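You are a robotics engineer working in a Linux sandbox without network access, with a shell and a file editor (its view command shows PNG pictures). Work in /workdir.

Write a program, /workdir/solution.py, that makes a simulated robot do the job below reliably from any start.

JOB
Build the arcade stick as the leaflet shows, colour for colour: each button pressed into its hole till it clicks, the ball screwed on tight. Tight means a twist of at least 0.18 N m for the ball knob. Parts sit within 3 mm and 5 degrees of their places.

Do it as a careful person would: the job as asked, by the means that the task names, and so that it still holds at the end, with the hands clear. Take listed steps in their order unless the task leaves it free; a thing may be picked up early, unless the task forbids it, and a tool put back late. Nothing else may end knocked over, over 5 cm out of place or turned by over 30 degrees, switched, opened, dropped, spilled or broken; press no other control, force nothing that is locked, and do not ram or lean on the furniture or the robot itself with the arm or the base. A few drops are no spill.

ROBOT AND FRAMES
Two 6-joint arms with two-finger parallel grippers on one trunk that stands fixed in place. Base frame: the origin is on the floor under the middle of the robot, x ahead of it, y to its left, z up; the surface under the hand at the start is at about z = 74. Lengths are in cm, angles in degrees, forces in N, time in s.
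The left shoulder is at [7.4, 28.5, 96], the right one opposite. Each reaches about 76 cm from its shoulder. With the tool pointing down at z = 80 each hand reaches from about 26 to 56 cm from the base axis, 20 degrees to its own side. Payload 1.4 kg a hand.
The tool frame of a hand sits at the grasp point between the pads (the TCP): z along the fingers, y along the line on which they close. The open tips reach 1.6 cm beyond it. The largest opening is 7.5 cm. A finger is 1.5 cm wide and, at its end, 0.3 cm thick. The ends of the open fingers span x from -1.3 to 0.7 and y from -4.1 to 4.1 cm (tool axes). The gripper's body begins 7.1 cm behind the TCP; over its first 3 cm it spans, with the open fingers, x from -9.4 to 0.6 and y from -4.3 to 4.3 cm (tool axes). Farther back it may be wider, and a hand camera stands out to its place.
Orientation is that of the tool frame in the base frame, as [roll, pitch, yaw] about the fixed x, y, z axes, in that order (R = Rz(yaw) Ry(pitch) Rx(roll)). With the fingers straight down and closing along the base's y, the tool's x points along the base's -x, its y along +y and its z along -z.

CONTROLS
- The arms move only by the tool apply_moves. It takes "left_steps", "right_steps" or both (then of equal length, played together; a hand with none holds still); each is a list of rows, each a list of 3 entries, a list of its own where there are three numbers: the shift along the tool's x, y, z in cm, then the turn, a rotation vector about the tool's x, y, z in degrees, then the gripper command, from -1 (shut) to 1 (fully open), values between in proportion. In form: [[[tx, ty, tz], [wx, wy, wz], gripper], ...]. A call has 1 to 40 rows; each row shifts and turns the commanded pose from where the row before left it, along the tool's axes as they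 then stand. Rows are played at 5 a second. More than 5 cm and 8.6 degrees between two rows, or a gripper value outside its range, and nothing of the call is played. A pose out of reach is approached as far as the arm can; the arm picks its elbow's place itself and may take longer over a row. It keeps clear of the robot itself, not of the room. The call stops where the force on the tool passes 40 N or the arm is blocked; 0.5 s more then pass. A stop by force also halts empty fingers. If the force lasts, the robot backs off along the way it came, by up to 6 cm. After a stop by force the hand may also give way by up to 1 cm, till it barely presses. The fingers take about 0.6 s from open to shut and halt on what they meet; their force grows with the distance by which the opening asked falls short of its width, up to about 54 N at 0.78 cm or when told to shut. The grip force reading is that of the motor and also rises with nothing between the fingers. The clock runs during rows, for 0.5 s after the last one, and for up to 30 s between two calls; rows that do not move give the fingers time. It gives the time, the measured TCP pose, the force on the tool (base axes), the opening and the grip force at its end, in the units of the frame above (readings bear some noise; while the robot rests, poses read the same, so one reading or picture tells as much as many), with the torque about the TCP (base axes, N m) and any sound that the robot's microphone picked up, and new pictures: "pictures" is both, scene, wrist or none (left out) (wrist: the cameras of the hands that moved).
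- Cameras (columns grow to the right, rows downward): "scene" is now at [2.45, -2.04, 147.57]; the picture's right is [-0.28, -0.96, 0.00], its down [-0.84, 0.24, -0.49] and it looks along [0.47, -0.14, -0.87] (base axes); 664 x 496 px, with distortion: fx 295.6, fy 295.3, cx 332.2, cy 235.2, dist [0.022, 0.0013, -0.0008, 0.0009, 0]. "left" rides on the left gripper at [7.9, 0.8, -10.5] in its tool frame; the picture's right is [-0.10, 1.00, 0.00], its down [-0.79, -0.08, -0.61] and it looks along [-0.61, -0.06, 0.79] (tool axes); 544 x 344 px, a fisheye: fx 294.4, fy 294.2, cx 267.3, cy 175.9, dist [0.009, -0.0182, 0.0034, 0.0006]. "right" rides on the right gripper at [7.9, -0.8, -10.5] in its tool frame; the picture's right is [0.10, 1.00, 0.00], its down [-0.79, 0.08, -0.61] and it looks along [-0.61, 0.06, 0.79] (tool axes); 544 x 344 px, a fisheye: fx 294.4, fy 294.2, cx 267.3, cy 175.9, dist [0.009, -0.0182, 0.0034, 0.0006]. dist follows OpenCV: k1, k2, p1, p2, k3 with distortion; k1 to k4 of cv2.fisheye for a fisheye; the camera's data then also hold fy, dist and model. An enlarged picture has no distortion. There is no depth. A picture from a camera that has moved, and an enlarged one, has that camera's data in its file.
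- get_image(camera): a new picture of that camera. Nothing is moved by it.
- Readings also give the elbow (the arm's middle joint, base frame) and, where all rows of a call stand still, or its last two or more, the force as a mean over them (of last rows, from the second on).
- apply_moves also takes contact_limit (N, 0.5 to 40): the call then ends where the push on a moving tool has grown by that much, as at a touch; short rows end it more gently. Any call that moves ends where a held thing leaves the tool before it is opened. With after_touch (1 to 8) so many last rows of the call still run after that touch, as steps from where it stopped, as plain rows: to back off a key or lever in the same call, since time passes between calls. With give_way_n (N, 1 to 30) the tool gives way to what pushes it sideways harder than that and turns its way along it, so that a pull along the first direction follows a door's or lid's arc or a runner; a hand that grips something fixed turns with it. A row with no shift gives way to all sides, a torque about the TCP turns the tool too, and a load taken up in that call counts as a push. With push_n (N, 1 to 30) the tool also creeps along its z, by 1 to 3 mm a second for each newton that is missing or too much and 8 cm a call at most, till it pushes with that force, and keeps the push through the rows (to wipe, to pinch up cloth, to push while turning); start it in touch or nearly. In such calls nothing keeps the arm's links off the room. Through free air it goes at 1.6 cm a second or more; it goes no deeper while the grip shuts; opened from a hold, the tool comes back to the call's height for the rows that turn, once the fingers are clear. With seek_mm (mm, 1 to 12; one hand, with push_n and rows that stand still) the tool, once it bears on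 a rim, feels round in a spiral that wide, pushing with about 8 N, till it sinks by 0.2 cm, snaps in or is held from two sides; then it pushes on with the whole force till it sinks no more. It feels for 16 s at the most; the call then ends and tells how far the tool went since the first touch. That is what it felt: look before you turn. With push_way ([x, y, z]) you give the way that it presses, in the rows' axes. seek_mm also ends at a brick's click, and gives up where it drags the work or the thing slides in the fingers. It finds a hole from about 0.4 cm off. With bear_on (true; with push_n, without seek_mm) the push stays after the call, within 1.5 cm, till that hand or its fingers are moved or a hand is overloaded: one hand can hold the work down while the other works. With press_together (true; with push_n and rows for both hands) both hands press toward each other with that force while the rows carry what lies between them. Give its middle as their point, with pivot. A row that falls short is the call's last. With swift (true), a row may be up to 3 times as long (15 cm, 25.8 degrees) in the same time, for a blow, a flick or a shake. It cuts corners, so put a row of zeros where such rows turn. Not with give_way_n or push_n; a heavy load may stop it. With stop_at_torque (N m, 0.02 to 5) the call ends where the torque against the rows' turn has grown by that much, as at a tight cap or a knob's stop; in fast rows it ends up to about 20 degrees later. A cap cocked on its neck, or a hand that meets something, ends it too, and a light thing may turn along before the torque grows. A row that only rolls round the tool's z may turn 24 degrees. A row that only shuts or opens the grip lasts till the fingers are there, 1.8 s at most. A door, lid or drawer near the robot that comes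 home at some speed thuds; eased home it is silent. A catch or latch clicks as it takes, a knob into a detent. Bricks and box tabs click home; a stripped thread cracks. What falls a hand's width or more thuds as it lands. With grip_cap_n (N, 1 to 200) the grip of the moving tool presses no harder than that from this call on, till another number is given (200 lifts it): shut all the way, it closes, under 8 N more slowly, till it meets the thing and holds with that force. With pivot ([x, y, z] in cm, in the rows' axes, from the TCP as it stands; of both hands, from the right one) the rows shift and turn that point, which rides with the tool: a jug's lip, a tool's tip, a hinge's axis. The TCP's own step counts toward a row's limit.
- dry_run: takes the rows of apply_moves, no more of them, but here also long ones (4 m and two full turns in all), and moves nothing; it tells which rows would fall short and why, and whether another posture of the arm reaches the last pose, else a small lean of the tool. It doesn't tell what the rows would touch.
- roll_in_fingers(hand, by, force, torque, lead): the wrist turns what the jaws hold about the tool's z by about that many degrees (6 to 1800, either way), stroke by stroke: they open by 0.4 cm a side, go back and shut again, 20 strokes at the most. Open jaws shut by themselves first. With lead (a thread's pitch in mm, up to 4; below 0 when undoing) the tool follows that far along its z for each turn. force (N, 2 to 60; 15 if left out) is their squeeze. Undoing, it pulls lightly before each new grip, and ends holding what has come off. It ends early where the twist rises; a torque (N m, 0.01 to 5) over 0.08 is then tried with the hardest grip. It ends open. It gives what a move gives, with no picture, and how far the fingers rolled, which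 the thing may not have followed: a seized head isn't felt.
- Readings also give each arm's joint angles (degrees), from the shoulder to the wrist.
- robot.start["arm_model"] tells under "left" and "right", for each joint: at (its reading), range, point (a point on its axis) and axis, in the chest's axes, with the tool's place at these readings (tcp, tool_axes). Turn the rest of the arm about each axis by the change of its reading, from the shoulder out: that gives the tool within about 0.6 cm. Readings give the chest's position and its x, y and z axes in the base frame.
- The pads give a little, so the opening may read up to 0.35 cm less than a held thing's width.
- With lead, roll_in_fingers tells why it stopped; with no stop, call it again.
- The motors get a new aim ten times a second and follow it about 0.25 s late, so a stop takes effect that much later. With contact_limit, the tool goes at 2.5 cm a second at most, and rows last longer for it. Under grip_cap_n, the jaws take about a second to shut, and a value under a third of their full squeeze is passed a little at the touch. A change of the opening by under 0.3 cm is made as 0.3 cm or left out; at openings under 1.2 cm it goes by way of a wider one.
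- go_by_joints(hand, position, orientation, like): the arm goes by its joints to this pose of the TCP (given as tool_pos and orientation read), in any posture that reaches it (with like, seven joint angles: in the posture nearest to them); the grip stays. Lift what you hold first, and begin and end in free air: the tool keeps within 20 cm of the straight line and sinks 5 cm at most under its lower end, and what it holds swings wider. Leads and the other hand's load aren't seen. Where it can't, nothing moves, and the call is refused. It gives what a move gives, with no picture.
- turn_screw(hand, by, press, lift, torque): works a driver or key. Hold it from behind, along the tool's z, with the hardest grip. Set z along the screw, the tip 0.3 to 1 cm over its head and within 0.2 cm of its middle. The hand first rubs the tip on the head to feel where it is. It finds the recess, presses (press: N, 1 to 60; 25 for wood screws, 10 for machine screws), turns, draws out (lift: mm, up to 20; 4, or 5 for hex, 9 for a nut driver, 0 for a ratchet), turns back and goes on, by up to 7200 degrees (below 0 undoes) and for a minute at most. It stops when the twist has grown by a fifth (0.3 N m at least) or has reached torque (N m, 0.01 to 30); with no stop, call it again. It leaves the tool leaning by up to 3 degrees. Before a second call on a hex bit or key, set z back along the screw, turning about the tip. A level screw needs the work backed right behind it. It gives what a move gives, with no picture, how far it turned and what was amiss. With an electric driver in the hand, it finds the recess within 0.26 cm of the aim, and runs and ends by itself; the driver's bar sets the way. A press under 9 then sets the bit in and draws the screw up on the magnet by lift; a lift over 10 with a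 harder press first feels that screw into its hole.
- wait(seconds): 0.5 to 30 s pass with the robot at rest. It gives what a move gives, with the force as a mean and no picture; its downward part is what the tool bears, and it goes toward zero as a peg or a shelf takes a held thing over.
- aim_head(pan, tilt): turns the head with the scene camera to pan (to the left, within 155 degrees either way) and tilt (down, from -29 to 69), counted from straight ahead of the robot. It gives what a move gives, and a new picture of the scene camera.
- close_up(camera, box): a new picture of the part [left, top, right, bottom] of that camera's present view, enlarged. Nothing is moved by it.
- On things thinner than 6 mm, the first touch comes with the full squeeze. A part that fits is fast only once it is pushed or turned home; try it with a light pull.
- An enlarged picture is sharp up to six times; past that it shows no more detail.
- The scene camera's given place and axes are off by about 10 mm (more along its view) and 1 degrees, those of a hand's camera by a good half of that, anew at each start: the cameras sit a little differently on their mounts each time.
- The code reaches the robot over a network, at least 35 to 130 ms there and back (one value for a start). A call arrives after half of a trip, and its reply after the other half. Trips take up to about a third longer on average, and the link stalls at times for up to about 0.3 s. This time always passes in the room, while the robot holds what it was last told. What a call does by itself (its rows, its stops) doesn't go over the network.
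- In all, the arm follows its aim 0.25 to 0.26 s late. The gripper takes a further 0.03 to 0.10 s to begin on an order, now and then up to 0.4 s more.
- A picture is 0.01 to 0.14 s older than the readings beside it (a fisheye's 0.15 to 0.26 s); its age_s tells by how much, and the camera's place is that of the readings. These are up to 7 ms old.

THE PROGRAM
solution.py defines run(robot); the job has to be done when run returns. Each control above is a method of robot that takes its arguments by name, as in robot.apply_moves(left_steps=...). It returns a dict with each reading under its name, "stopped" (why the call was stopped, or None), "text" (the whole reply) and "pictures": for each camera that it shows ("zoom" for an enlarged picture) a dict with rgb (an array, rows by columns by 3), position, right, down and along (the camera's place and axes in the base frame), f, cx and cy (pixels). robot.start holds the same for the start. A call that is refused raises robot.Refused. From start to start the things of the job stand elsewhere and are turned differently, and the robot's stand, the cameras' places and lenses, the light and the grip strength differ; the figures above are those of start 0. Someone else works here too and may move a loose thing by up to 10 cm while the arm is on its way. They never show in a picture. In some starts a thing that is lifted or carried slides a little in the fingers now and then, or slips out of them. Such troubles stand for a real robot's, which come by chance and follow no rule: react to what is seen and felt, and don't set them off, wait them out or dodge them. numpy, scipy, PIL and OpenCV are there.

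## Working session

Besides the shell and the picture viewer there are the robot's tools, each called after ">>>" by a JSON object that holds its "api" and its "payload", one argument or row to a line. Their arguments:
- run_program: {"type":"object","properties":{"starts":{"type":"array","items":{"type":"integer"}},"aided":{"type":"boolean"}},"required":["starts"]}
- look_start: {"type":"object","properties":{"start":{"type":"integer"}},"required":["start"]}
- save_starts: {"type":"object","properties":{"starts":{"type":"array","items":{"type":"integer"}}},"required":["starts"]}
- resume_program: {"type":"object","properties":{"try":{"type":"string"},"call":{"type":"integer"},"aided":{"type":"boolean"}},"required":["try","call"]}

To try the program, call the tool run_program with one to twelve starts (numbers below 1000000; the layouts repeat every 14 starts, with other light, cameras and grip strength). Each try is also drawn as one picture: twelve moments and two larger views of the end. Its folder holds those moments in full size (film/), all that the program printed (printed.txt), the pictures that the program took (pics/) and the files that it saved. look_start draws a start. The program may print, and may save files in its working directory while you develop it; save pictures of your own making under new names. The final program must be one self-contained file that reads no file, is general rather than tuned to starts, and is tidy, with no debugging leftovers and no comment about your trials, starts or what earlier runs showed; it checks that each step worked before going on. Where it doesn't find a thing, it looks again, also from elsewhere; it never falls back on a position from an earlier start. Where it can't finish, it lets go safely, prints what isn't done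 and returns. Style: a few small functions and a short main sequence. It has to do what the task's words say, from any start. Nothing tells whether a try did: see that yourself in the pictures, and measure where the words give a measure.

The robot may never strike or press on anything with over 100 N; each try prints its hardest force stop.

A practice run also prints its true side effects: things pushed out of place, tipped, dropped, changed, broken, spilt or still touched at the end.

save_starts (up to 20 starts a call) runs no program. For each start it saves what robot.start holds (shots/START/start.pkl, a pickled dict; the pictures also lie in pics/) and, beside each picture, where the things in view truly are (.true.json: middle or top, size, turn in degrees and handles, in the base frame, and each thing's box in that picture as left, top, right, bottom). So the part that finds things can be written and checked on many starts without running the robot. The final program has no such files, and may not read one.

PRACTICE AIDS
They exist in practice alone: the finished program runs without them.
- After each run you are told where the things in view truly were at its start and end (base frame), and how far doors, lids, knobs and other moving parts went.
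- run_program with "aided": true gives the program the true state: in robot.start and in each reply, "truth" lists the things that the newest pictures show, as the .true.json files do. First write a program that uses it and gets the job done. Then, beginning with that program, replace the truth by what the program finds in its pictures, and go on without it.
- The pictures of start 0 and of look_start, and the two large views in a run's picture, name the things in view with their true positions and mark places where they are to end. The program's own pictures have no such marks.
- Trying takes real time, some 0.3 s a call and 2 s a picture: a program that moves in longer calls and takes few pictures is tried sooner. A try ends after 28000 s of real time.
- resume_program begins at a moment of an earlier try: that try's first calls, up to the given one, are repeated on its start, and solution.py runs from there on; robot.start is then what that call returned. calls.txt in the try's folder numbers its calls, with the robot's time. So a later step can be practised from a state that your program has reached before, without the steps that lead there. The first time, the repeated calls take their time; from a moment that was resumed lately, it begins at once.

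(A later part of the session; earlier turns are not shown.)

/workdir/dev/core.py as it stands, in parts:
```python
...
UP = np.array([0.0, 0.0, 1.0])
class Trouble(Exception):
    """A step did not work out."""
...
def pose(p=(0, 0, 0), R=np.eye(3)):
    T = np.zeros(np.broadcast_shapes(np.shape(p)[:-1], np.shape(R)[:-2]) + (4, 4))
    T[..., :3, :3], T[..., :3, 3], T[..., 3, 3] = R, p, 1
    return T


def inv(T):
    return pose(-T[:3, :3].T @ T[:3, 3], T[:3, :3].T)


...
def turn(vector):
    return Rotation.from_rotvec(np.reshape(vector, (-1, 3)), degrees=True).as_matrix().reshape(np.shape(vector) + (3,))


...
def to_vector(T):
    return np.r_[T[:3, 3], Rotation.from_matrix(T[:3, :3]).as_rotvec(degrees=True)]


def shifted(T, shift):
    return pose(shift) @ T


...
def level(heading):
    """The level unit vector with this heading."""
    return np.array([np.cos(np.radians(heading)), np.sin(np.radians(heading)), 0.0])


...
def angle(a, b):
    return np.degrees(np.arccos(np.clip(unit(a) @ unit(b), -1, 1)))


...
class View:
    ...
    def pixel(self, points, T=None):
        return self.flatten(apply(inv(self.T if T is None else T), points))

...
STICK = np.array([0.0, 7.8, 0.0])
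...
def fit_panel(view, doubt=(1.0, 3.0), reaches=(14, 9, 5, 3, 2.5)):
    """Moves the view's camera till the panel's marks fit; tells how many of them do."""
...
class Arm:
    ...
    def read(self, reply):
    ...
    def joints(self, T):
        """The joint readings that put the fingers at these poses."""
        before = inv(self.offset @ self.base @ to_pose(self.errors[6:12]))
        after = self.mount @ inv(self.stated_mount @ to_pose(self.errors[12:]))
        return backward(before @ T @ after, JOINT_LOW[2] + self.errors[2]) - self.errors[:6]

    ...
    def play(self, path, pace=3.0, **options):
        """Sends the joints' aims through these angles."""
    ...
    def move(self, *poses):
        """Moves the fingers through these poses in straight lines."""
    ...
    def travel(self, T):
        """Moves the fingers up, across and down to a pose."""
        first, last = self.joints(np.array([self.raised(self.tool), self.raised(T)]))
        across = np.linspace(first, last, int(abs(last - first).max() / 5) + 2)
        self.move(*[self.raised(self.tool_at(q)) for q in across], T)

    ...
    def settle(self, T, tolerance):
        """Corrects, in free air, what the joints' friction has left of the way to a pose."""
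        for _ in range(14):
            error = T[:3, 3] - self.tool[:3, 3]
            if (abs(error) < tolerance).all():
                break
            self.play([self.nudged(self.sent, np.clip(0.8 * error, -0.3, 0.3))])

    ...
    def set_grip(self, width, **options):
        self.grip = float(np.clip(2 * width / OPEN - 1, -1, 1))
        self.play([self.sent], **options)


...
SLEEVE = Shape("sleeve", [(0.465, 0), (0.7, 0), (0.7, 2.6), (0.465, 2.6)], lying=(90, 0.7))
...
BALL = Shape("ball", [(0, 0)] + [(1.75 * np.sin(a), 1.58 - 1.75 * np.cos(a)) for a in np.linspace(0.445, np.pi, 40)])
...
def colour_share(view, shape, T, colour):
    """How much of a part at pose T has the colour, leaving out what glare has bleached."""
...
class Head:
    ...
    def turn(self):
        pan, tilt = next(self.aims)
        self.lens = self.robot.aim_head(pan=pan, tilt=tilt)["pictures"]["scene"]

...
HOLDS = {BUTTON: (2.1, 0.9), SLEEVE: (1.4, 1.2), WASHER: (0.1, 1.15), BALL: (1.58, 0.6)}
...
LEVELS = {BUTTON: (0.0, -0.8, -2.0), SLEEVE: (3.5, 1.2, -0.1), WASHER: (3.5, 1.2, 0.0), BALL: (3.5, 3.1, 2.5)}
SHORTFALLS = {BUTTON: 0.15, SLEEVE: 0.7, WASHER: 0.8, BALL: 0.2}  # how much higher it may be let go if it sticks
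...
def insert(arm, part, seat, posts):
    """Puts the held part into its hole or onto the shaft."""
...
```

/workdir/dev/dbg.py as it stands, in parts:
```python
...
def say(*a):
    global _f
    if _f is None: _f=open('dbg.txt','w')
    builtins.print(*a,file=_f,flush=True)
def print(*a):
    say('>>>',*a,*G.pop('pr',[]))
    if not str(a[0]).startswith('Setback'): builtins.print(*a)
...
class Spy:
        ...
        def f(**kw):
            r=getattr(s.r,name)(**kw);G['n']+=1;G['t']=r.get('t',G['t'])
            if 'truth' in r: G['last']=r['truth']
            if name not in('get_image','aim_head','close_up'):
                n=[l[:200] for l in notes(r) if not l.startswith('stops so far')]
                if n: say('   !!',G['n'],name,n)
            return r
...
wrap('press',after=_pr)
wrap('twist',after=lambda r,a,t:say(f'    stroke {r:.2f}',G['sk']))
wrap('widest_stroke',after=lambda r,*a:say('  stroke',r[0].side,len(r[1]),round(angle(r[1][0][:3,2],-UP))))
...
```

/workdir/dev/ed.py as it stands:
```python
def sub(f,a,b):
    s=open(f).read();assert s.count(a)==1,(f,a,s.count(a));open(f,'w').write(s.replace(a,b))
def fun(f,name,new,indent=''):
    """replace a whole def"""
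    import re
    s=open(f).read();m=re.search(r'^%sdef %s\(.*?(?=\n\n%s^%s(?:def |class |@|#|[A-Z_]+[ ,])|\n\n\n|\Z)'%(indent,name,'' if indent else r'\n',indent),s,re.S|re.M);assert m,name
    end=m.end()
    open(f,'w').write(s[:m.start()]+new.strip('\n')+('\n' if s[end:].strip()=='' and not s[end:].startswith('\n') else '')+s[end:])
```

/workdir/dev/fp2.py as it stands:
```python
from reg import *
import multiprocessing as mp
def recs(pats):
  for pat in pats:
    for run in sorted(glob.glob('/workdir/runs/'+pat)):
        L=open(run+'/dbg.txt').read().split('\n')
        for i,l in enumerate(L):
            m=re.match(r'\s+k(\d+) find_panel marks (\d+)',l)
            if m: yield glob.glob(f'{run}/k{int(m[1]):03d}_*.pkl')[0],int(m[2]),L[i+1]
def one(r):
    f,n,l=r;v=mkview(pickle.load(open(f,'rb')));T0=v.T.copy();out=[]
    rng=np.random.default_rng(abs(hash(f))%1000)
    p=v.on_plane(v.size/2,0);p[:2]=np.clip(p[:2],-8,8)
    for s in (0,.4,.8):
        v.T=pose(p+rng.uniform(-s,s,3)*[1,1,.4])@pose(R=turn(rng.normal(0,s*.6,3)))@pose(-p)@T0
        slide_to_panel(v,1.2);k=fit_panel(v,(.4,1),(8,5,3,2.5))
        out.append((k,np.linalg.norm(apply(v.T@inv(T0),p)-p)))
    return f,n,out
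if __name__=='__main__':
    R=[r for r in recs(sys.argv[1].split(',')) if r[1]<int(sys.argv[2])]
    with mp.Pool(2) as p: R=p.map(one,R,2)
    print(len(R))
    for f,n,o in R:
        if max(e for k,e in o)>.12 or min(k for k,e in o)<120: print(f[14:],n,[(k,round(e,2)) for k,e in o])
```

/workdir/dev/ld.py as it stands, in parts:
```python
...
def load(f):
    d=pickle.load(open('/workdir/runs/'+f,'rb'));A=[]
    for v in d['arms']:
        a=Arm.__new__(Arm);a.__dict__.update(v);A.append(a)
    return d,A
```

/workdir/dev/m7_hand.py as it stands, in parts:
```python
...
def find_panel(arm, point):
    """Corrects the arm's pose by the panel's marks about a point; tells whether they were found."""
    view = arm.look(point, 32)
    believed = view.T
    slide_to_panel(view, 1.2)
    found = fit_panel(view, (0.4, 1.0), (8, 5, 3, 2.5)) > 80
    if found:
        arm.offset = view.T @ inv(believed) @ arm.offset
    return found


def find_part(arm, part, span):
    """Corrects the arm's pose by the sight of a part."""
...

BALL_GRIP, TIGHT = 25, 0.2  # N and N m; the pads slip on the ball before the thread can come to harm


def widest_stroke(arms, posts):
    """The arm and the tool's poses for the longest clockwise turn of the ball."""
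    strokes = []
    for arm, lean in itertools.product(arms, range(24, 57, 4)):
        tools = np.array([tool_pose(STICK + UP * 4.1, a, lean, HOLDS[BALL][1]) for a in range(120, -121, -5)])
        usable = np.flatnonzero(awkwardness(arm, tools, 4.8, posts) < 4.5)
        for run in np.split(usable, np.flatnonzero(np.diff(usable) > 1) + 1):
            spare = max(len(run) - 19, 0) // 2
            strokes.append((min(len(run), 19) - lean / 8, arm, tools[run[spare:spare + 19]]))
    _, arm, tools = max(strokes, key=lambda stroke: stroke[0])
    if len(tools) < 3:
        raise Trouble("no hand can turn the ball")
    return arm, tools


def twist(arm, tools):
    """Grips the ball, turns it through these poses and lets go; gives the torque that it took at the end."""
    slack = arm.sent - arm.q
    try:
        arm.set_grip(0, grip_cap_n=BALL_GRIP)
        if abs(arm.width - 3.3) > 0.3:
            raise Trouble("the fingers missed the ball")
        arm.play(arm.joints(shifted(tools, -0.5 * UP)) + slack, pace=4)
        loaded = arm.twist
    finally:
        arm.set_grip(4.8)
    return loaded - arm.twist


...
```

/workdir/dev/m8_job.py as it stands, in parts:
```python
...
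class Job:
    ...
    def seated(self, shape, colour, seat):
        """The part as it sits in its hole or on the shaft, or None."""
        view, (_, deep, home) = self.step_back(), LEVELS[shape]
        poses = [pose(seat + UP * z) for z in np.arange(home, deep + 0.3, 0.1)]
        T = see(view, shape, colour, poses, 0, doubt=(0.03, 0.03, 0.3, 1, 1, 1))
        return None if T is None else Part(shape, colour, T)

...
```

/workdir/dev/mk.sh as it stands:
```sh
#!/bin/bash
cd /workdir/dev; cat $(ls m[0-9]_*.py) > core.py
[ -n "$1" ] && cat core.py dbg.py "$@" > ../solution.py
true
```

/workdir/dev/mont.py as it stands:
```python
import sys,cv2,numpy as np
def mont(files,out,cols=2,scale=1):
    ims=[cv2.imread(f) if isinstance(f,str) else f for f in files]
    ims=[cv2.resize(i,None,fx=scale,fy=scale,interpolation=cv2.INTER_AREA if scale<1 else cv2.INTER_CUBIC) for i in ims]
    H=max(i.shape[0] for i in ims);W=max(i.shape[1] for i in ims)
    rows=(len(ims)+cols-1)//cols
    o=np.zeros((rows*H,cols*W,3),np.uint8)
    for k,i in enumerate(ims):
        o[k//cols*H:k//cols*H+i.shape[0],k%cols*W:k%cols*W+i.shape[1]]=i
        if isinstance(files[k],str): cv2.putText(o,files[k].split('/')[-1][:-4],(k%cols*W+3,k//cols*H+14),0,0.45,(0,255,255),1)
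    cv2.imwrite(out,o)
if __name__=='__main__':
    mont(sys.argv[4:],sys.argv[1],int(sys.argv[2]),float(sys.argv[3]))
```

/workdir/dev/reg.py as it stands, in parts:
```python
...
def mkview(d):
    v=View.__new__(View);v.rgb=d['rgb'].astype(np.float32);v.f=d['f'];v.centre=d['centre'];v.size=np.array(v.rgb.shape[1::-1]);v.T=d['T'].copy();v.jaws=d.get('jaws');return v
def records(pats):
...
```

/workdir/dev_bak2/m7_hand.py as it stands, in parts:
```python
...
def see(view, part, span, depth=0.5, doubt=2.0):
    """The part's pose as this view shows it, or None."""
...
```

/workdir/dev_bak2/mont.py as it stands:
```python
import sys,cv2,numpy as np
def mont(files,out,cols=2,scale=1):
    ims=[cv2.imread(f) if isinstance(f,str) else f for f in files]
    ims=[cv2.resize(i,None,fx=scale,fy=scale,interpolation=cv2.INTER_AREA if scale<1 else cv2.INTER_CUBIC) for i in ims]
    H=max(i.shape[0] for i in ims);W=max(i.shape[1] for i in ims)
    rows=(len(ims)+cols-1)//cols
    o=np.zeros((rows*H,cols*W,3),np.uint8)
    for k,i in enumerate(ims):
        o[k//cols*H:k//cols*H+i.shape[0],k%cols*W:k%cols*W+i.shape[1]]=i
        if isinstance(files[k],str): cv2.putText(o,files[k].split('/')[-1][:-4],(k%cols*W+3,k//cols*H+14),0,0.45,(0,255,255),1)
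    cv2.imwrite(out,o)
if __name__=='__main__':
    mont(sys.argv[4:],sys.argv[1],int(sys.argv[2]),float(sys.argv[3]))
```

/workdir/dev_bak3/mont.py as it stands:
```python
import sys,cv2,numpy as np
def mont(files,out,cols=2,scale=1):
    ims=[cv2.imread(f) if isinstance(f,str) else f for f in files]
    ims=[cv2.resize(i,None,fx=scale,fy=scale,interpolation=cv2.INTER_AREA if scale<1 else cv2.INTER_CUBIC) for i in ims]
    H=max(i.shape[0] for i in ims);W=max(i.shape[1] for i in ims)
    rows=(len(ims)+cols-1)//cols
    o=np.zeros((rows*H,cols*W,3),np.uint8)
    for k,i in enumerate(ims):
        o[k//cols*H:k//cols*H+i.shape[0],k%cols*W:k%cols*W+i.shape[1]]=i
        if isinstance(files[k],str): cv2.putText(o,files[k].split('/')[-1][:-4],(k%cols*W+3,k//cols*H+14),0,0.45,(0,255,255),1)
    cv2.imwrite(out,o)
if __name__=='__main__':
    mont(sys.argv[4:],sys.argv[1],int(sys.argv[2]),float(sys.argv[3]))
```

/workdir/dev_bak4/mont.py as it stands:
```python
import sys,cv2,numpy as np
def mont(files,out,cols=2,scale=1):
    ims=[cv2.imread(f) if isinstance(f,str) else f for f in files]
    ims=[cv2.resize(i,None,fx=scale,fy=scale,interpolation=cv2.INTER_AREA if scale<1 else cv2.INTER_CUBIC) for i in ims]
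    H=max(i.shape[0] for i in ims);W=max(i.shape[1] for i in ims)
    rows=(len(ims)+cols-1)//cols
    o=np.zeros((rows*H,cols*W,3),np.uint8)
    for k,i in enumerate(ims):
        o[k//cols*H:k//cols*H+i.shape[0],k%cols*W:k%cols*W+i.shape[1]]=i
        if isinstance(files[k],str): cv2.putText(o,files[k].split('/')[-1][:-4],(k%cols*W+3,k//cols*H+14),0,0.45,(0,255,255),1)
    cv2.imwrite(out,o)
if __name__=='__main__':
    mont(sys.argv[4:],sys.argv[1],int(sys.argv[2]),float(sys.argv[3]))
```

```bash
cd /workdir/dev; export OMP_NUM_THREADS=1; sed -i 's/p\[:2\]=np.clip(p\[:2\],-8,8)/p=np.r_[np.clip(p[:2],-8,8),0]/; s/round(e,2)/round(float(e),2)/' fp2.py; python3 fp2.py '02[5-8]_*' 330; cd ../runs; for a in 027_start17:69 027_start20:103 028_start41:32 025_start4:6 025_start4:56; do grep -B4 -A6 " k${a#*:} find_panel" ${a%:*}/dbg.txt | cut -c1-200; echo; done
```

```text
68
025_start0/k115_find_panel.pkl 99 [(91, 0.05), (89, 0.06), (101, 0.02)]
025_start0/k117_find_panel.pkl 100 [(104, 0.05), (94, 0.09), (95, 0.07)]
025_start0/k118_find_panel.pkl 107 [(110, 0.02), (296, 0.83), (295, 0.83)]
025_start0/k124_find_panel.pkl 82 [(82, 0.0), (82, 0.0), (82, 0.0)]
025_start0/k126_find_panel.pkl 90 [(90, 0.0), (90, 0.0), (90, 0.0)]
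025_start4/k006_find_panel.pkl 36 [(37, 0.19), (36, 0.07), (40, 0.75)]
025_start4/k056_find_panel.pkl 20 [(77, 2.49), (321, 2.48), (321, 2.48)]
025_start4/k092_find_panel.pkl 128 [(287, 0.96), (287, 0.96), (287, 0.96)]
027_start17/k069_find_panel.pkl 109 [(109, 0.0), (109, 0.0), (109, 0.0)]
027_start20/k103_find_panel.pkl 116 [(116, 0.0), (116, 0.0), (116, 0.0)]
028_start41/k032_find_panel.pkl 110 [(110, 0.0), (110, 0.0), (110, 0.0)]
  plan right lean 48 from [-13.45 -20.04  -5.1 ] to None
    k67 find_part blue ball OK 0.82 0.92 [-13.52 -20.12  -3.41] d [-0.07 -0.08  0.02] tilt 0.0 (array([-13.5, -20. ,  -3.4]), 0, 176.0)
    k68 find_part blue ball OK 0.74 0.84 [-13.48 -20.    -3.41] d [-0.03  0.05  0.02] tilt 0.2 (array([-13.5, -20. ,  -3.4]), 0, 176.0)
    picked tool [-13.86 -20.14  -3.22] dq [ 0.27  0.36  0.09 -0.09 -0.17  0.15] F [-0.7, -1.5, 0.9] w 3.3 22.9
    k69 find_panel marks 109 cam z 9.4 
      offset [-0.09 -0.08 -0.12] [-0.07  0.34  0.14]
    k70 find_hold blue ball OK 0.78 0.79 [-0.24  7.42  7.87] d [-0.12 -0.08 -0.03] tilt 0.2 (array([-0.2,  7.4,  7.7]), 0, -162.0)
    k71 find_panel marks 141 cam z 7.7 
      offset [-0.1  -0.1  -0.08] [-0.12  0.29  0.07]
    k72 find_hold blue ball OK 0.81 0.77 [0.08 7.8  6.06] d [ 0.01  0.01 -0.  ] tilt 0.1 (array([0.1, 7.8, 5.9]), 0, -162.0)
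    feel True 6 foot [-0.03  0.06  0.13] | 1.2(1.0) 0.6(1.2) 0.4(1.1) 0.3(0.2) 0.1(0.6)

  plan right lean 52 from [ -6.56 -24.84  -5.1 ] to None
    k101 find_part blue ball OK 0.74 0.92 [ -6.57 -24.86  -3.35] d [-0.01 -0.02  0.09] tilt 0.2 (array([ -6.6, -24.8,  -3.4]), 0, 156.0)
    k102 find_part blue ball OK 0.82 0.62 [ -6.67 -24.86  -3.41] d [-0.11 -0.02  0.02] tilt 0.3 (array([ -6.6, -24.8,  -3.4]), 0, 156.0)
    picked tool [ -6.91 -24.94  -3.25] dq [ 0.17  0.61 -0.01  0.18  0.05  0.1 ] F [1.6, -0.2, 0.7] w 3.28 26.8
    k103 find_panel marks 116 cam z 8.3 
      offset [-0.04 -0.09 -0.03] [-0.12  0.26  0.11]
    k104 find_hold blue ball OK 0.77 0.87 [-0.06  7.53  7.82] d [-0.14 -0.07 -0.21] tilt 0.3 (array([0. , 7.6, 7.7]), 0, 165.0)
    k105 find_panel marks 172 cam z 6.8 
      offset [-0.03 -0.11 -0.05] [-0.15  0.13 -0.05]
    k106 find_hold blue ball OK 0.71 0.74 [-0.1   7.65  6.07] d [-0.01  0.    0.  ] tilt 0.8 (array([-0.1,  7.7,  5.9]), 1, 165.0)
    feel True 8 foot [-0.06 -0.03  0.13] | 1.2(0.7) 1.3(1.6) 0.8(0.4) 0.5(0.6) 0.5(0.3) 0.1(0.7) 0.1(0.7)

  plan right lean 52 from [ -4.73 -21.56  -5.1 ] to None
    k30 find_part blue ball OK 0.99 0.99 [ -4.76 -21.65  -3.42] d [-0.03 -0.1   0.01] tilt 0.1 (array([ -4.8, -21.5,  -3.4]), 0, -114.0)
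    k31 find_part blue ball OK 1.00 0.89 [ -4.76 -21.52  -3.45] d [-0.03  0.04 -0.01] tilt 1.8 (array([ -4.8, -21.5,  -3.4]), 0, -114.0)
    picked tool [ -5.13 -21.52  -3.03] dq [ 0.18  0.5   0.18 -0.14 -0.36  0.2 ] F [-0.9, 0.4, 0.6] w 3.31 21.9
    k32 find_panel marks 110 cam z 8.4 
      offset [-0.02  0.05 -0.1 ] [-0.06  0.3   0.14]
    k33 find_hold blue ball OK 1.00 0.94 [0.05 7.59 7.82] d [-0.11 -0.06 -0.01] tilt 0.2 (array([0. , 7.6, 7.7]), 3, -69.0)
    k34 find_panel marks 170 cam z 6.6 
      offset [-0.02 -0.07 -0.09] [-0.19  0.25 -0.03]
    k35 find_hold blue ball OK 0.65 0.95 [0.29 7.82 5.75] d [ 0.41  0.27 -0.11] tilt 0.9 (array([-0.1,  7.6,  5.7]), 4, -69.0)
    feel 0.02 7 foot [0.4  0.25 0.06] | 1.0(5.9) 0.3(4.5) 0.2(4.5) 0.2(4.2) 0.1(4.4) 0.0(4.3)

  plan right lean 40 from [-21.5  11.   -6. ] to None
    k4 find_part red button OK 0.85 0.99 [-21.63  11.36  -4.45] d [-0.13  0.37  0.05] tilt 0.5 (array([-21.5,  11. ,  -4.6]), 0, 122.0)
    k5 find_part red button OK 0.75 0.88 [-21.52  11.07  -4.55] d [-0.01  0.07 -0.05] tilt 0.3 (array([-21.5,  11. ,  -4.6]), 0, 122.0)
    picked tool [-21.94  10.66  -3.29] dq [-0.08  0.47  0.14 -0.11  0.2  -0.  ] F [-2.3, -1.9, 2.0] w 3.2 21.9
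    k6 find_panel marks 36 cam z 8.2 
      offset [-0.91 -2.42  0.18] [-0.57 -0.15 -5.1 ]
    feel False foot [0.4  0.44 1.51] | 2.4(1.2,-0) 2.1(1.4,1) 1.9(1.4,-0) 1.5(1.7,0) 1.5(0.3,2) 1.5(1.2,1) 1.5(3.6,3) 1.5(4.6,3) 1.5(4.6,4) 1.5(4.9,4) 1.5(4.9,6) 1.5(4.9,4)
>>> the case is not where it was; trying again
    k0 find_case marks 579 cam z 69.0 [ 0. -0. -0.  0. -0.  0.]
    k7 seated red button none 0.44 0.00 [ 1.59  0.81 -0.46] d [-0.01  0.01  0.04] tilt 0.9 (array([-21.2,  11.3,  -4.6]), 0, 122.0)
    survey r(-26,-11) r(-22,12) y(-14,-22) y(-13,25) g(-26,2) g(-21,-20) w(-22,-5) w(-22,23) w(13,25) b(-19,25) b(-2,-24)

  plan right lean 32 from [-20.61 -20.84  -6.  ] to None
    k54 find_part green button OK 0.84 0.85 [-20.7 -21.1  -4.5] d [-0.09 -0.25  0.  ] tilt 0.4 (array([-20.6, -20.8,  -4.6]), 0, -28.0)
    k55 find_part green button OK 0.77 0.72 [-20.55 -20.79  -4.67] d [ 0.06  0.05 -0.17] tilt 0.3 (array([-20.6, -20.8,  -4.6]), 0, -28.0)
    picked tool [-21.19 -20.91  -3.2 ] dq [ 0.43  0.43  0.05  0.   -0.04  0.45] F [-0.1, -0.5, 2.3] w 3.2 22.2
    k56 find_panel marks 20 cam z 8.4 
      offset [ 2.12 -1.71  0.26] [ 0.32  0.07 -5.56]
    feel False foot [ 0.64 -0.09  1.44] | 2.5(0.5,-0) 2.2(0.4,1) 1.9(0.5,2) 1.7(0.4,2) 1.5(0.6,-1) 1.4(2.4,3) 1.4(2.6,3) 1.4(3.8,6) 1.4(4.1,7) 1.4(5.0,8)
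>>> the case is not where it was; trying again
    k0 find_case marks 526 cam z 69.0 [ 0.   -0.   -0.   -0.01 -0.   -0.01]
    k57 seated green button none 0.41 0.00 [-2.32  1.41 -0.45] d [-0.02  0.01  0.05] tilt 1.2 (array([ 1.6,  0.8, -0.7]), 0, 101.0)
    survey r(-26,-11) r(-0,1) y(-13,25) y(1,-2) g(-21,-20) w(-23,-5) w(1,-10) b(-19,25) b(-2,-24)
```

```bash
cd /workdir/dev; export OMP_NUM_THREADS=1; cp -r /workdir/dev /workdir/dev_bak5; python3 - <<'E'
from ed import *
s=open('m7_hand.py').read()
i=s.index('BALL_GRIP, TIGHT');j=s.index('def widest_stroke')
s=s[:i]+'''LIGHT_GRIP, FIRM_GRIP = 25, 36  # N; the pads slip on the ball before the thread can come to harm
DRAG, TIGHT = 0.15, 0.3  # N m, as read: the most that a free ball takes, the least that a tight one does


'''+s[j:]
i=s.index('def twist(')
s=s[:i]+'''def twist(arm, tools, grip):
    """Grips the ball, turns it through these poses and lets go; gives the torque that it took at the end."""
    slack = arm.sent - arm.q
    try:
        arm.set_grip(0, grip_cap_n=grip)
        if abs(arm.width - 3.3) > 0.3:
            raise Trouble("the fingers missed the ball")
        arm.play(arm.joints(shifted(tools, -0.5 * UP)) + slack, pace=4)
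        loaded = arm.twist
    finally:
        arm.set_grip(4.8)
    return loaded - arm.twist


def screw(arms, ball, posts):
    """Turns the ball in long strokes while it is free, and in short, firm ones till it is tight."""
    arm, tools = widest_stroke(arms, posts)
    tools = shifted(tools, ball.middle + UP * (HOLDS[BALL][0] - BALL.height / 2 - 4.1) - STICK)
    arm.set_grip(4.8)
    arm.travel(shifted(tools[0], 3 * UP))
    find_part(arm, ball, 1.2)
    arm.move(tools[0])
    free, tight = False, 0
    for count in range(10 * 72 // (len(tools) - 1)):
        arm.settle(tools[0], 0.25)
        if count % 4 == 0 or not free:
            find_part(arm, ball, 0.5)
            arm.settle(tools[0], 0.25)
        stroke = tools if free else tools[:7]
        torque = twist(arm, stroke[1:], LIGHT_GRIP if free else FIRM_GRIP)
        free, tight = torque < DRAG, tight + 1 if torque > TIGHT and not free else 0
        if tight == 2:
            return
        arm.move(*stroke[::-1])
    raise Trouble("the ball did not get tight")
'''
open('m7_hand.py','w').write(s)
sub('m7_hand.py','''    found = fit_panel(view, (0.4, 1.0), (8, 5, 3, 2.5)) > 80
''','''    found = fit_panel(view, (0.4, 1.0), (8, 5, 3, 2.5)) > 80 and np.linalg.norm(to_vector(view.T @ inv(believed))[3:]) < 2.5
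''')
sub('m8_job.py','''        poses = [pose(seat + UP * z) for z in np.arange(home, deep + 0.3, 0.1)]
''','''        poses = [pose(seat + UP * z) for z in np.arange(home, deep + SHORTFALLS[shape] + 0.15, 0.1)]
        poses += [pose(seat + UP * deep, turn(12 * level(a))) for a in range(0, 360, 45)]
''')
sub('dbg.py',"lambda r,a,t:say(f'    stroke {r:.2f}',G['sk'])","lambda r,a,t,g:say(f'    stroke {r:.2f}',len(t),g,G['sk'])")
E
./mk.sh; cat > st1.py <<'E'
from reg import *
import multiprocessing as mp,core
def seated(view,shape,colour,seat):
    F=[];f0=core.fit_part
    def spy(*a):
        x=f0(*a);F.append(x);return x
    core.fit_part=spy
    _, deep, home=LEVELS[shape]
    poses = [pose(seat + UP * z) for z in np.arange(home, deep + SHORTFALLS[shape] + 0.15, 0.1)]
    poses += [pose(seat + UP * deep, turn(12 * level(a))) for a in range(0, 360, 45)]
    T=core.see(view, shape, colour, poses, 0, doubt=(0.03, 0.03, 0.3, 1, 1, 1));core.fit_part=f0
    ok=T is not None
    if not ok: T=max(F,key=lambda f:f[1])[0]
    return ok,round([f[1] for f in F if f[0] is T][0],2),round(colour_share(view,shape,T,colour),2),round(T[2,3],2),round(angle(T[:3,2],UP))
def one(r):
    d=pickle.load(open(r['f'],'rb'));v=mkview(d);sh=getattr(core,r['shape'].upper());seat=d['poses'][0][:3,3]*[1,1,0]
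    r['there']=np.linalg.norm((r['true']-seat)[:2])<.8
    r['o']=seated(v,sh,r['colour'],seat)
    if sh is BALL and not r['there']: r['sl']=seated(v,SLEEVE,'blue',seat)
    return r
if __name__=='__main__':
    R=[r for r in records(sys.argv[1].split(',')) if r['who']=='seated']
    with mp.Pool(2) as p: R=p.map(one,R,4)
    for s in ('button','sleeve','washer','ball'):
      for c in sorted({r['colour'] for r in R if r['shape']==s}):
        for th in (True,False):
            L=[r for r in R if r['shape']==s and r['there']==th and r['colour']==c]
            if L: print(s,c,th,len(L),'ok',sum(r['o'][0] for r in L),'share',np.percentile([r['o'][1] for r in L],[0,10,50,90,100]),'col',np.percentile([r['o'][2] for r in L],[0,10,50,90,100]))
    for r in R:
        if r['o'][0]!=r['there'] or r['there'] and r['o'][4]>4: print(r['f'][14:],r['shape'],r['colour'],r['there'],[float(x) for x in r['o']],r['true'],r['ttilt'])
    print('sleeve under washer',[[float(x) for x in r['sl'][:4]] for r in R if 'sl' in r])
E
time python3 st1.py '02[5-8]_*'
```

```text
button green True 8 ok 7 share [0.55 0.57 0.61 0.66 0.66] col [0.74 0.78 0.84 0.88 0.9 ]
button green False 6 ok 0 share [0.28 0.29 0.3  0.34 0.35] col [0. 0. 0. 0. 0.]
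button red True 16 ok 13 share [0.5  0.54 0.62 0.65 0.65] col [0.96 0.97 0.97 0.99 0.99]
button red False 9 ok 0 share [0.29 0.29 0.32 0.33 0.33] col [0. 0. 0. 0. 0.]
button white True 24 ok 21 share [0.53 0.54 0.59 0.63 0.64] col [1. 1. 1. 1. 1.]
button white False 18 ok 0 share [0.26 0.27 0.31 0.33 0.35] col [0.33 0.33 0.35 0.4  0.43]
button yellow True 17 ok 6 share [0.32 0.32 0.35 0.64 0.65] col [0.88 0.89 0.96 0.99 1.  ]
button yellow False 5 ok 0 share [0.28 0.29 0.3  0.32 0.33] col [0. 0. 0. 0. 0.]
sleeve blue True 17 ok 17 share [0.73 0.78 0.82 0.88 0.9 ] col [0.73 0.75 0.79 0.82 0.88]
sleeve blue False 25 ok 0 share [0.21 0.21 0.25 0.3  0.33] col [0.   0.08 0.23 0.3  0.36]
washer orange True 15 ok 15 share [0.64 0.65 0.69 0.76 0.92] col [0.45 0.56 0.73 0.86 0.98]
washer orange False 72 ok 0 share [0.19 0.2  0.25 0.27 0.3 ] col [0. 0. 0. 0. 0.]
ball blue True 31 ok 31 share [0.71 0.76 0.85 0.93 0.96] col [0.94 0.96 0.97 0.99 0.99]
ball blue False 29 ok 0 share [0.14 0.16 0.17 0.25 0.27] col [0.   0.   0.05 0.09 0.33]
025_start0/k017_seated.pkl button red True [0.0, 0.54, 0.99, -1.86, 1.0] [ 1.6  0.8 -0.6] 0
025_start0/k076_seated.pkl button red True [0.0, 0.54, 0.99, -1.9, 1.0] [-1.1 -2.2 -0.6] 0
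025_start0/k086_seated.pkl button white True [0.0, 0.53, 1.0, -1.83, 1.0] [-1.1 -5.9 -0.6] 0
025_start0/k135_seated.pkl ball blue True [1.0, 0.85, 0.99, 2.84, 12.0] [0.  7.8 4.7] 0
025_start4/k015_seated.pkl button red True [0.0, 0.5, 0.99, -1.88, 0.0] [ 1.6  0.8 -0.6] 0
025_start4/k064_seated.pkl button green True [0.0, 0.55, 0.87, -1.87, 1.0] [-2.3  1.5 -0.6] 0
025_start4/k085_seated.pkl button white True [0.0, 0.54, 1.0, -1.86, 2.0] [-1.1 -5.8 -0.6] 0
025_start4/k095_seated.pkl button yellow True [0.0, 0.35, 0.94, -0.54, 15.0] [-2.1 -9.6  0.7] 15
025_start4/k099_seated.pkl button yellow True [0.0, 0.36, 0.97, -0.75, 15.0] [-2.1 -9.6  0.7] 15
025_start4/k103_seated.pkl button yellow True [0.0, 0.34, 0.97, -0.6, 2.0] [-2.1 -9.6  0.7] 15
025_start4/k107_seated.pkl button yellow True [0.0, 0.32, 0.88, -0.86, 13.0] [-2.1 -9.6  0.7] 15
025_start4/k111_seated.pkl button yellow True [0.0, 0.33, 0.97, -0.79, 14.0] [-2.1 -9.6  0.7] 15
025_start4/k115_seated.pkl button yellow True [0.0, 0.32, 0.95, -0.74, 15.0] [-2.1 -9.6  0.7] 15
025_start4/k119_seated.pkl button yellow True [0.0, 0.34, 0.97, -0.83, 3.0] [-2.1 -9.6  0.7] 15
025_start4/k124_seated.pkl button yellow True [0.0, 0.34, 0.88, -0.9, 12.0] [-2.1 -9.6  0.7] 15
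025_start4/k129_seated.pkl button yellow True [0.0, 0.32, 0.9, -2.04, 0.0] [-2.1 -9.6  0.7] 15
025_start4/k133_seated.pkl button yellow True [0.0, 0.36, 0.96, -0.74, 16.0] [-2.1 -9.6  0.7] 15
025_start4/k138_seated.pkl button yellow True [0.0, 0.35, 0.93, -0.81, 13.0] [-2.1 -9.6  0.7] 15
027_start15/k075_seated.pkl ball blue True [1.0, 0.93, 0.99, 2.85, 12.0] [0.  7.8 4.7] 0
027_start16/k094_seated.pkl ball blue True [1.0, 0.75, 0.97, 2.99, 12.0] [0.14 7.8  4.7 ] 0
027_start17/k073_seated.pkl ball blue True [1.0, 0.84, 0.96, 3.0, 12.0] [0.  7.8 4.7] 0
027_start18/k020_seated.pkl button white True [0.0, 0.54, 1.0, -1.86, 1.0] [  2.  -10.1  -0.6] 0
027_start20/k107_seated.pkl ball blue True [1.0, 0.87, 0.96, 3.01, 12.0] [0.  7.8 4.7] 0
027_start22/k088_seated.pkl ball blue True [1.0, 0.76, 0.96, 2.93, 12.0] [0.  7.8 4.7] 0
027_start26/k117_seated.pkl ball blue True [1.0, 0.87, 0.99, 2.91, 12.0] [0.  7.8 4.7] 0
028_start28/k035_seated.pkl ball blue True [1.0, 0.93, 0.97, 2.91, 12.0] [0.  7.8 4.7] 0
028_start30/k028_seated.pkl ball blue True [1.0, 0.74, 0.97, 2.91, 12.0] [0.14 7.8  4.7 ] 0
028_start32/k052_seated.pkl ball blue True [1.0, 0.91, 0.99, 2.83, 12.0] [0.  7.8 4.7] 0
028_start37/k032_seated.pkl ball blue True [1.0, 0.82, 0.96, 2.95, 12.0] [0.  7.8 4.7] 0
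028_start39/k028_seated.pkl ball blue True [1.0, 0.86, 0.97, 2.84, 12.0] [0.  7.8 4.7] 0
028_start41/k036_seated.pkl ball blue True [1.0, 0.91, 0.96, 2.87, 12.0] [0.  7.8 4.7] 0
sleeve under washer [[0.0, 0.78, 0.11, -0.02], [0.0, 0.33, 0.0, -0.08], [0.0, 0.72, 0.22, 0.11], [0.0, 0.73, 0.15, 0.1], [0.0, 0.3, 0.0, 0.23], [1.0, 0.79, 0.4, 0.1], [0.0, 0.39, 0.0, 0.17], [0.0, 0.8, 0.07, -0.01], [0.0, 0.74, 0.28, 0.0], [0.0, 0.79, 0.23, 0.04], [0.0, 0.78, 0.23, 0.06], [1.0, 0.79, 0.42, 0.11], [1.0, 0.81, 0.41, 0.11], [1.0, 0.8, 0.39, 0.11], [1.0, 0.79, 0.4, 0.11], [1.0, 0.79, 0.4, 0.11], [1.0, 0.77, 0.41, 0.11], [1.0, 0.78, 0.4, 0.11], [1.0, 0.78, 0.42, 0.11], [1.0, 0.79, 0.41, 0.11], [1.0, 0.8, 0.4, 0.11], [1.0, 0.77, 0.42, 0.11], [1.0, 0.77, 0.4, 0.1], [1.0, 0.78, 0.42, 0.1], [1.0, 0.75, 0.43, 0.1], [1.0, 0.73, 0.33, 0.11], [1.0, 0.71, 0.33, 0.11], [1.0, 0.86, 0.28, -0.02], [0.0, 0.79, 0.05, -0.03]]
real	2m28.656s
user	4m39.191s
sys	0m9.375s
```

```bash
cd /workdir/dev; export OMP_NUM_THREADS=1; cat > /tmp/v.py <<'E'
import sys;sys.path.insert(0,'/workdir/dev')
from reg import *
from mont import mont
ims=[]
seen=set()
for r in records(['02[5-8]_*']):
    if r['who']=='seated' and r['shape']=='ball' and np.linalg.norm(r['true'][:2]-STICK[:2])>1 and r['f'][:27] not in seen:
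        seen.add(r['f'][:27])
        v=mkview(pickle.load(open(r['f'],'rb')));u=v.pixel(STICK+UP*1.2).astype(int)
        im=v.rgb[u[1]-50:u[1]+50,u[0]-50:u[0]+50].astype(np.uint8)[:,:,::-1]
        ims.append(cv2.resize(im,None,fx=2.5,fy=2.5,interpolation=cv2.INTER_CUBIC));print(r['f'][14:],end=' ')
mont(ims,'/tmp/a.png',6,1)
E
python3 /tmp/v.py
```

```text
025_start0/k128_seated.pkl 027_start15/k066_seated.pkl 027_start16/k086_seated.pkl 027_start17/k065_seated.pkl 027_start20/k098_seated.pkl 027_start22/k080_seated.pkl 027_start26/k108_seated.pkl 028_start28/k027_seated.pkl 028_start30/k020_seated.pkl 028_start32/k044_seated.pkl 028_start33/k020_seated.pkl 028_start36/k027_seated.pkl 028_start37/k020_seated.pkl 028_start39/k020_seated.pkl 028_start41/k028_seated.pkl 
```

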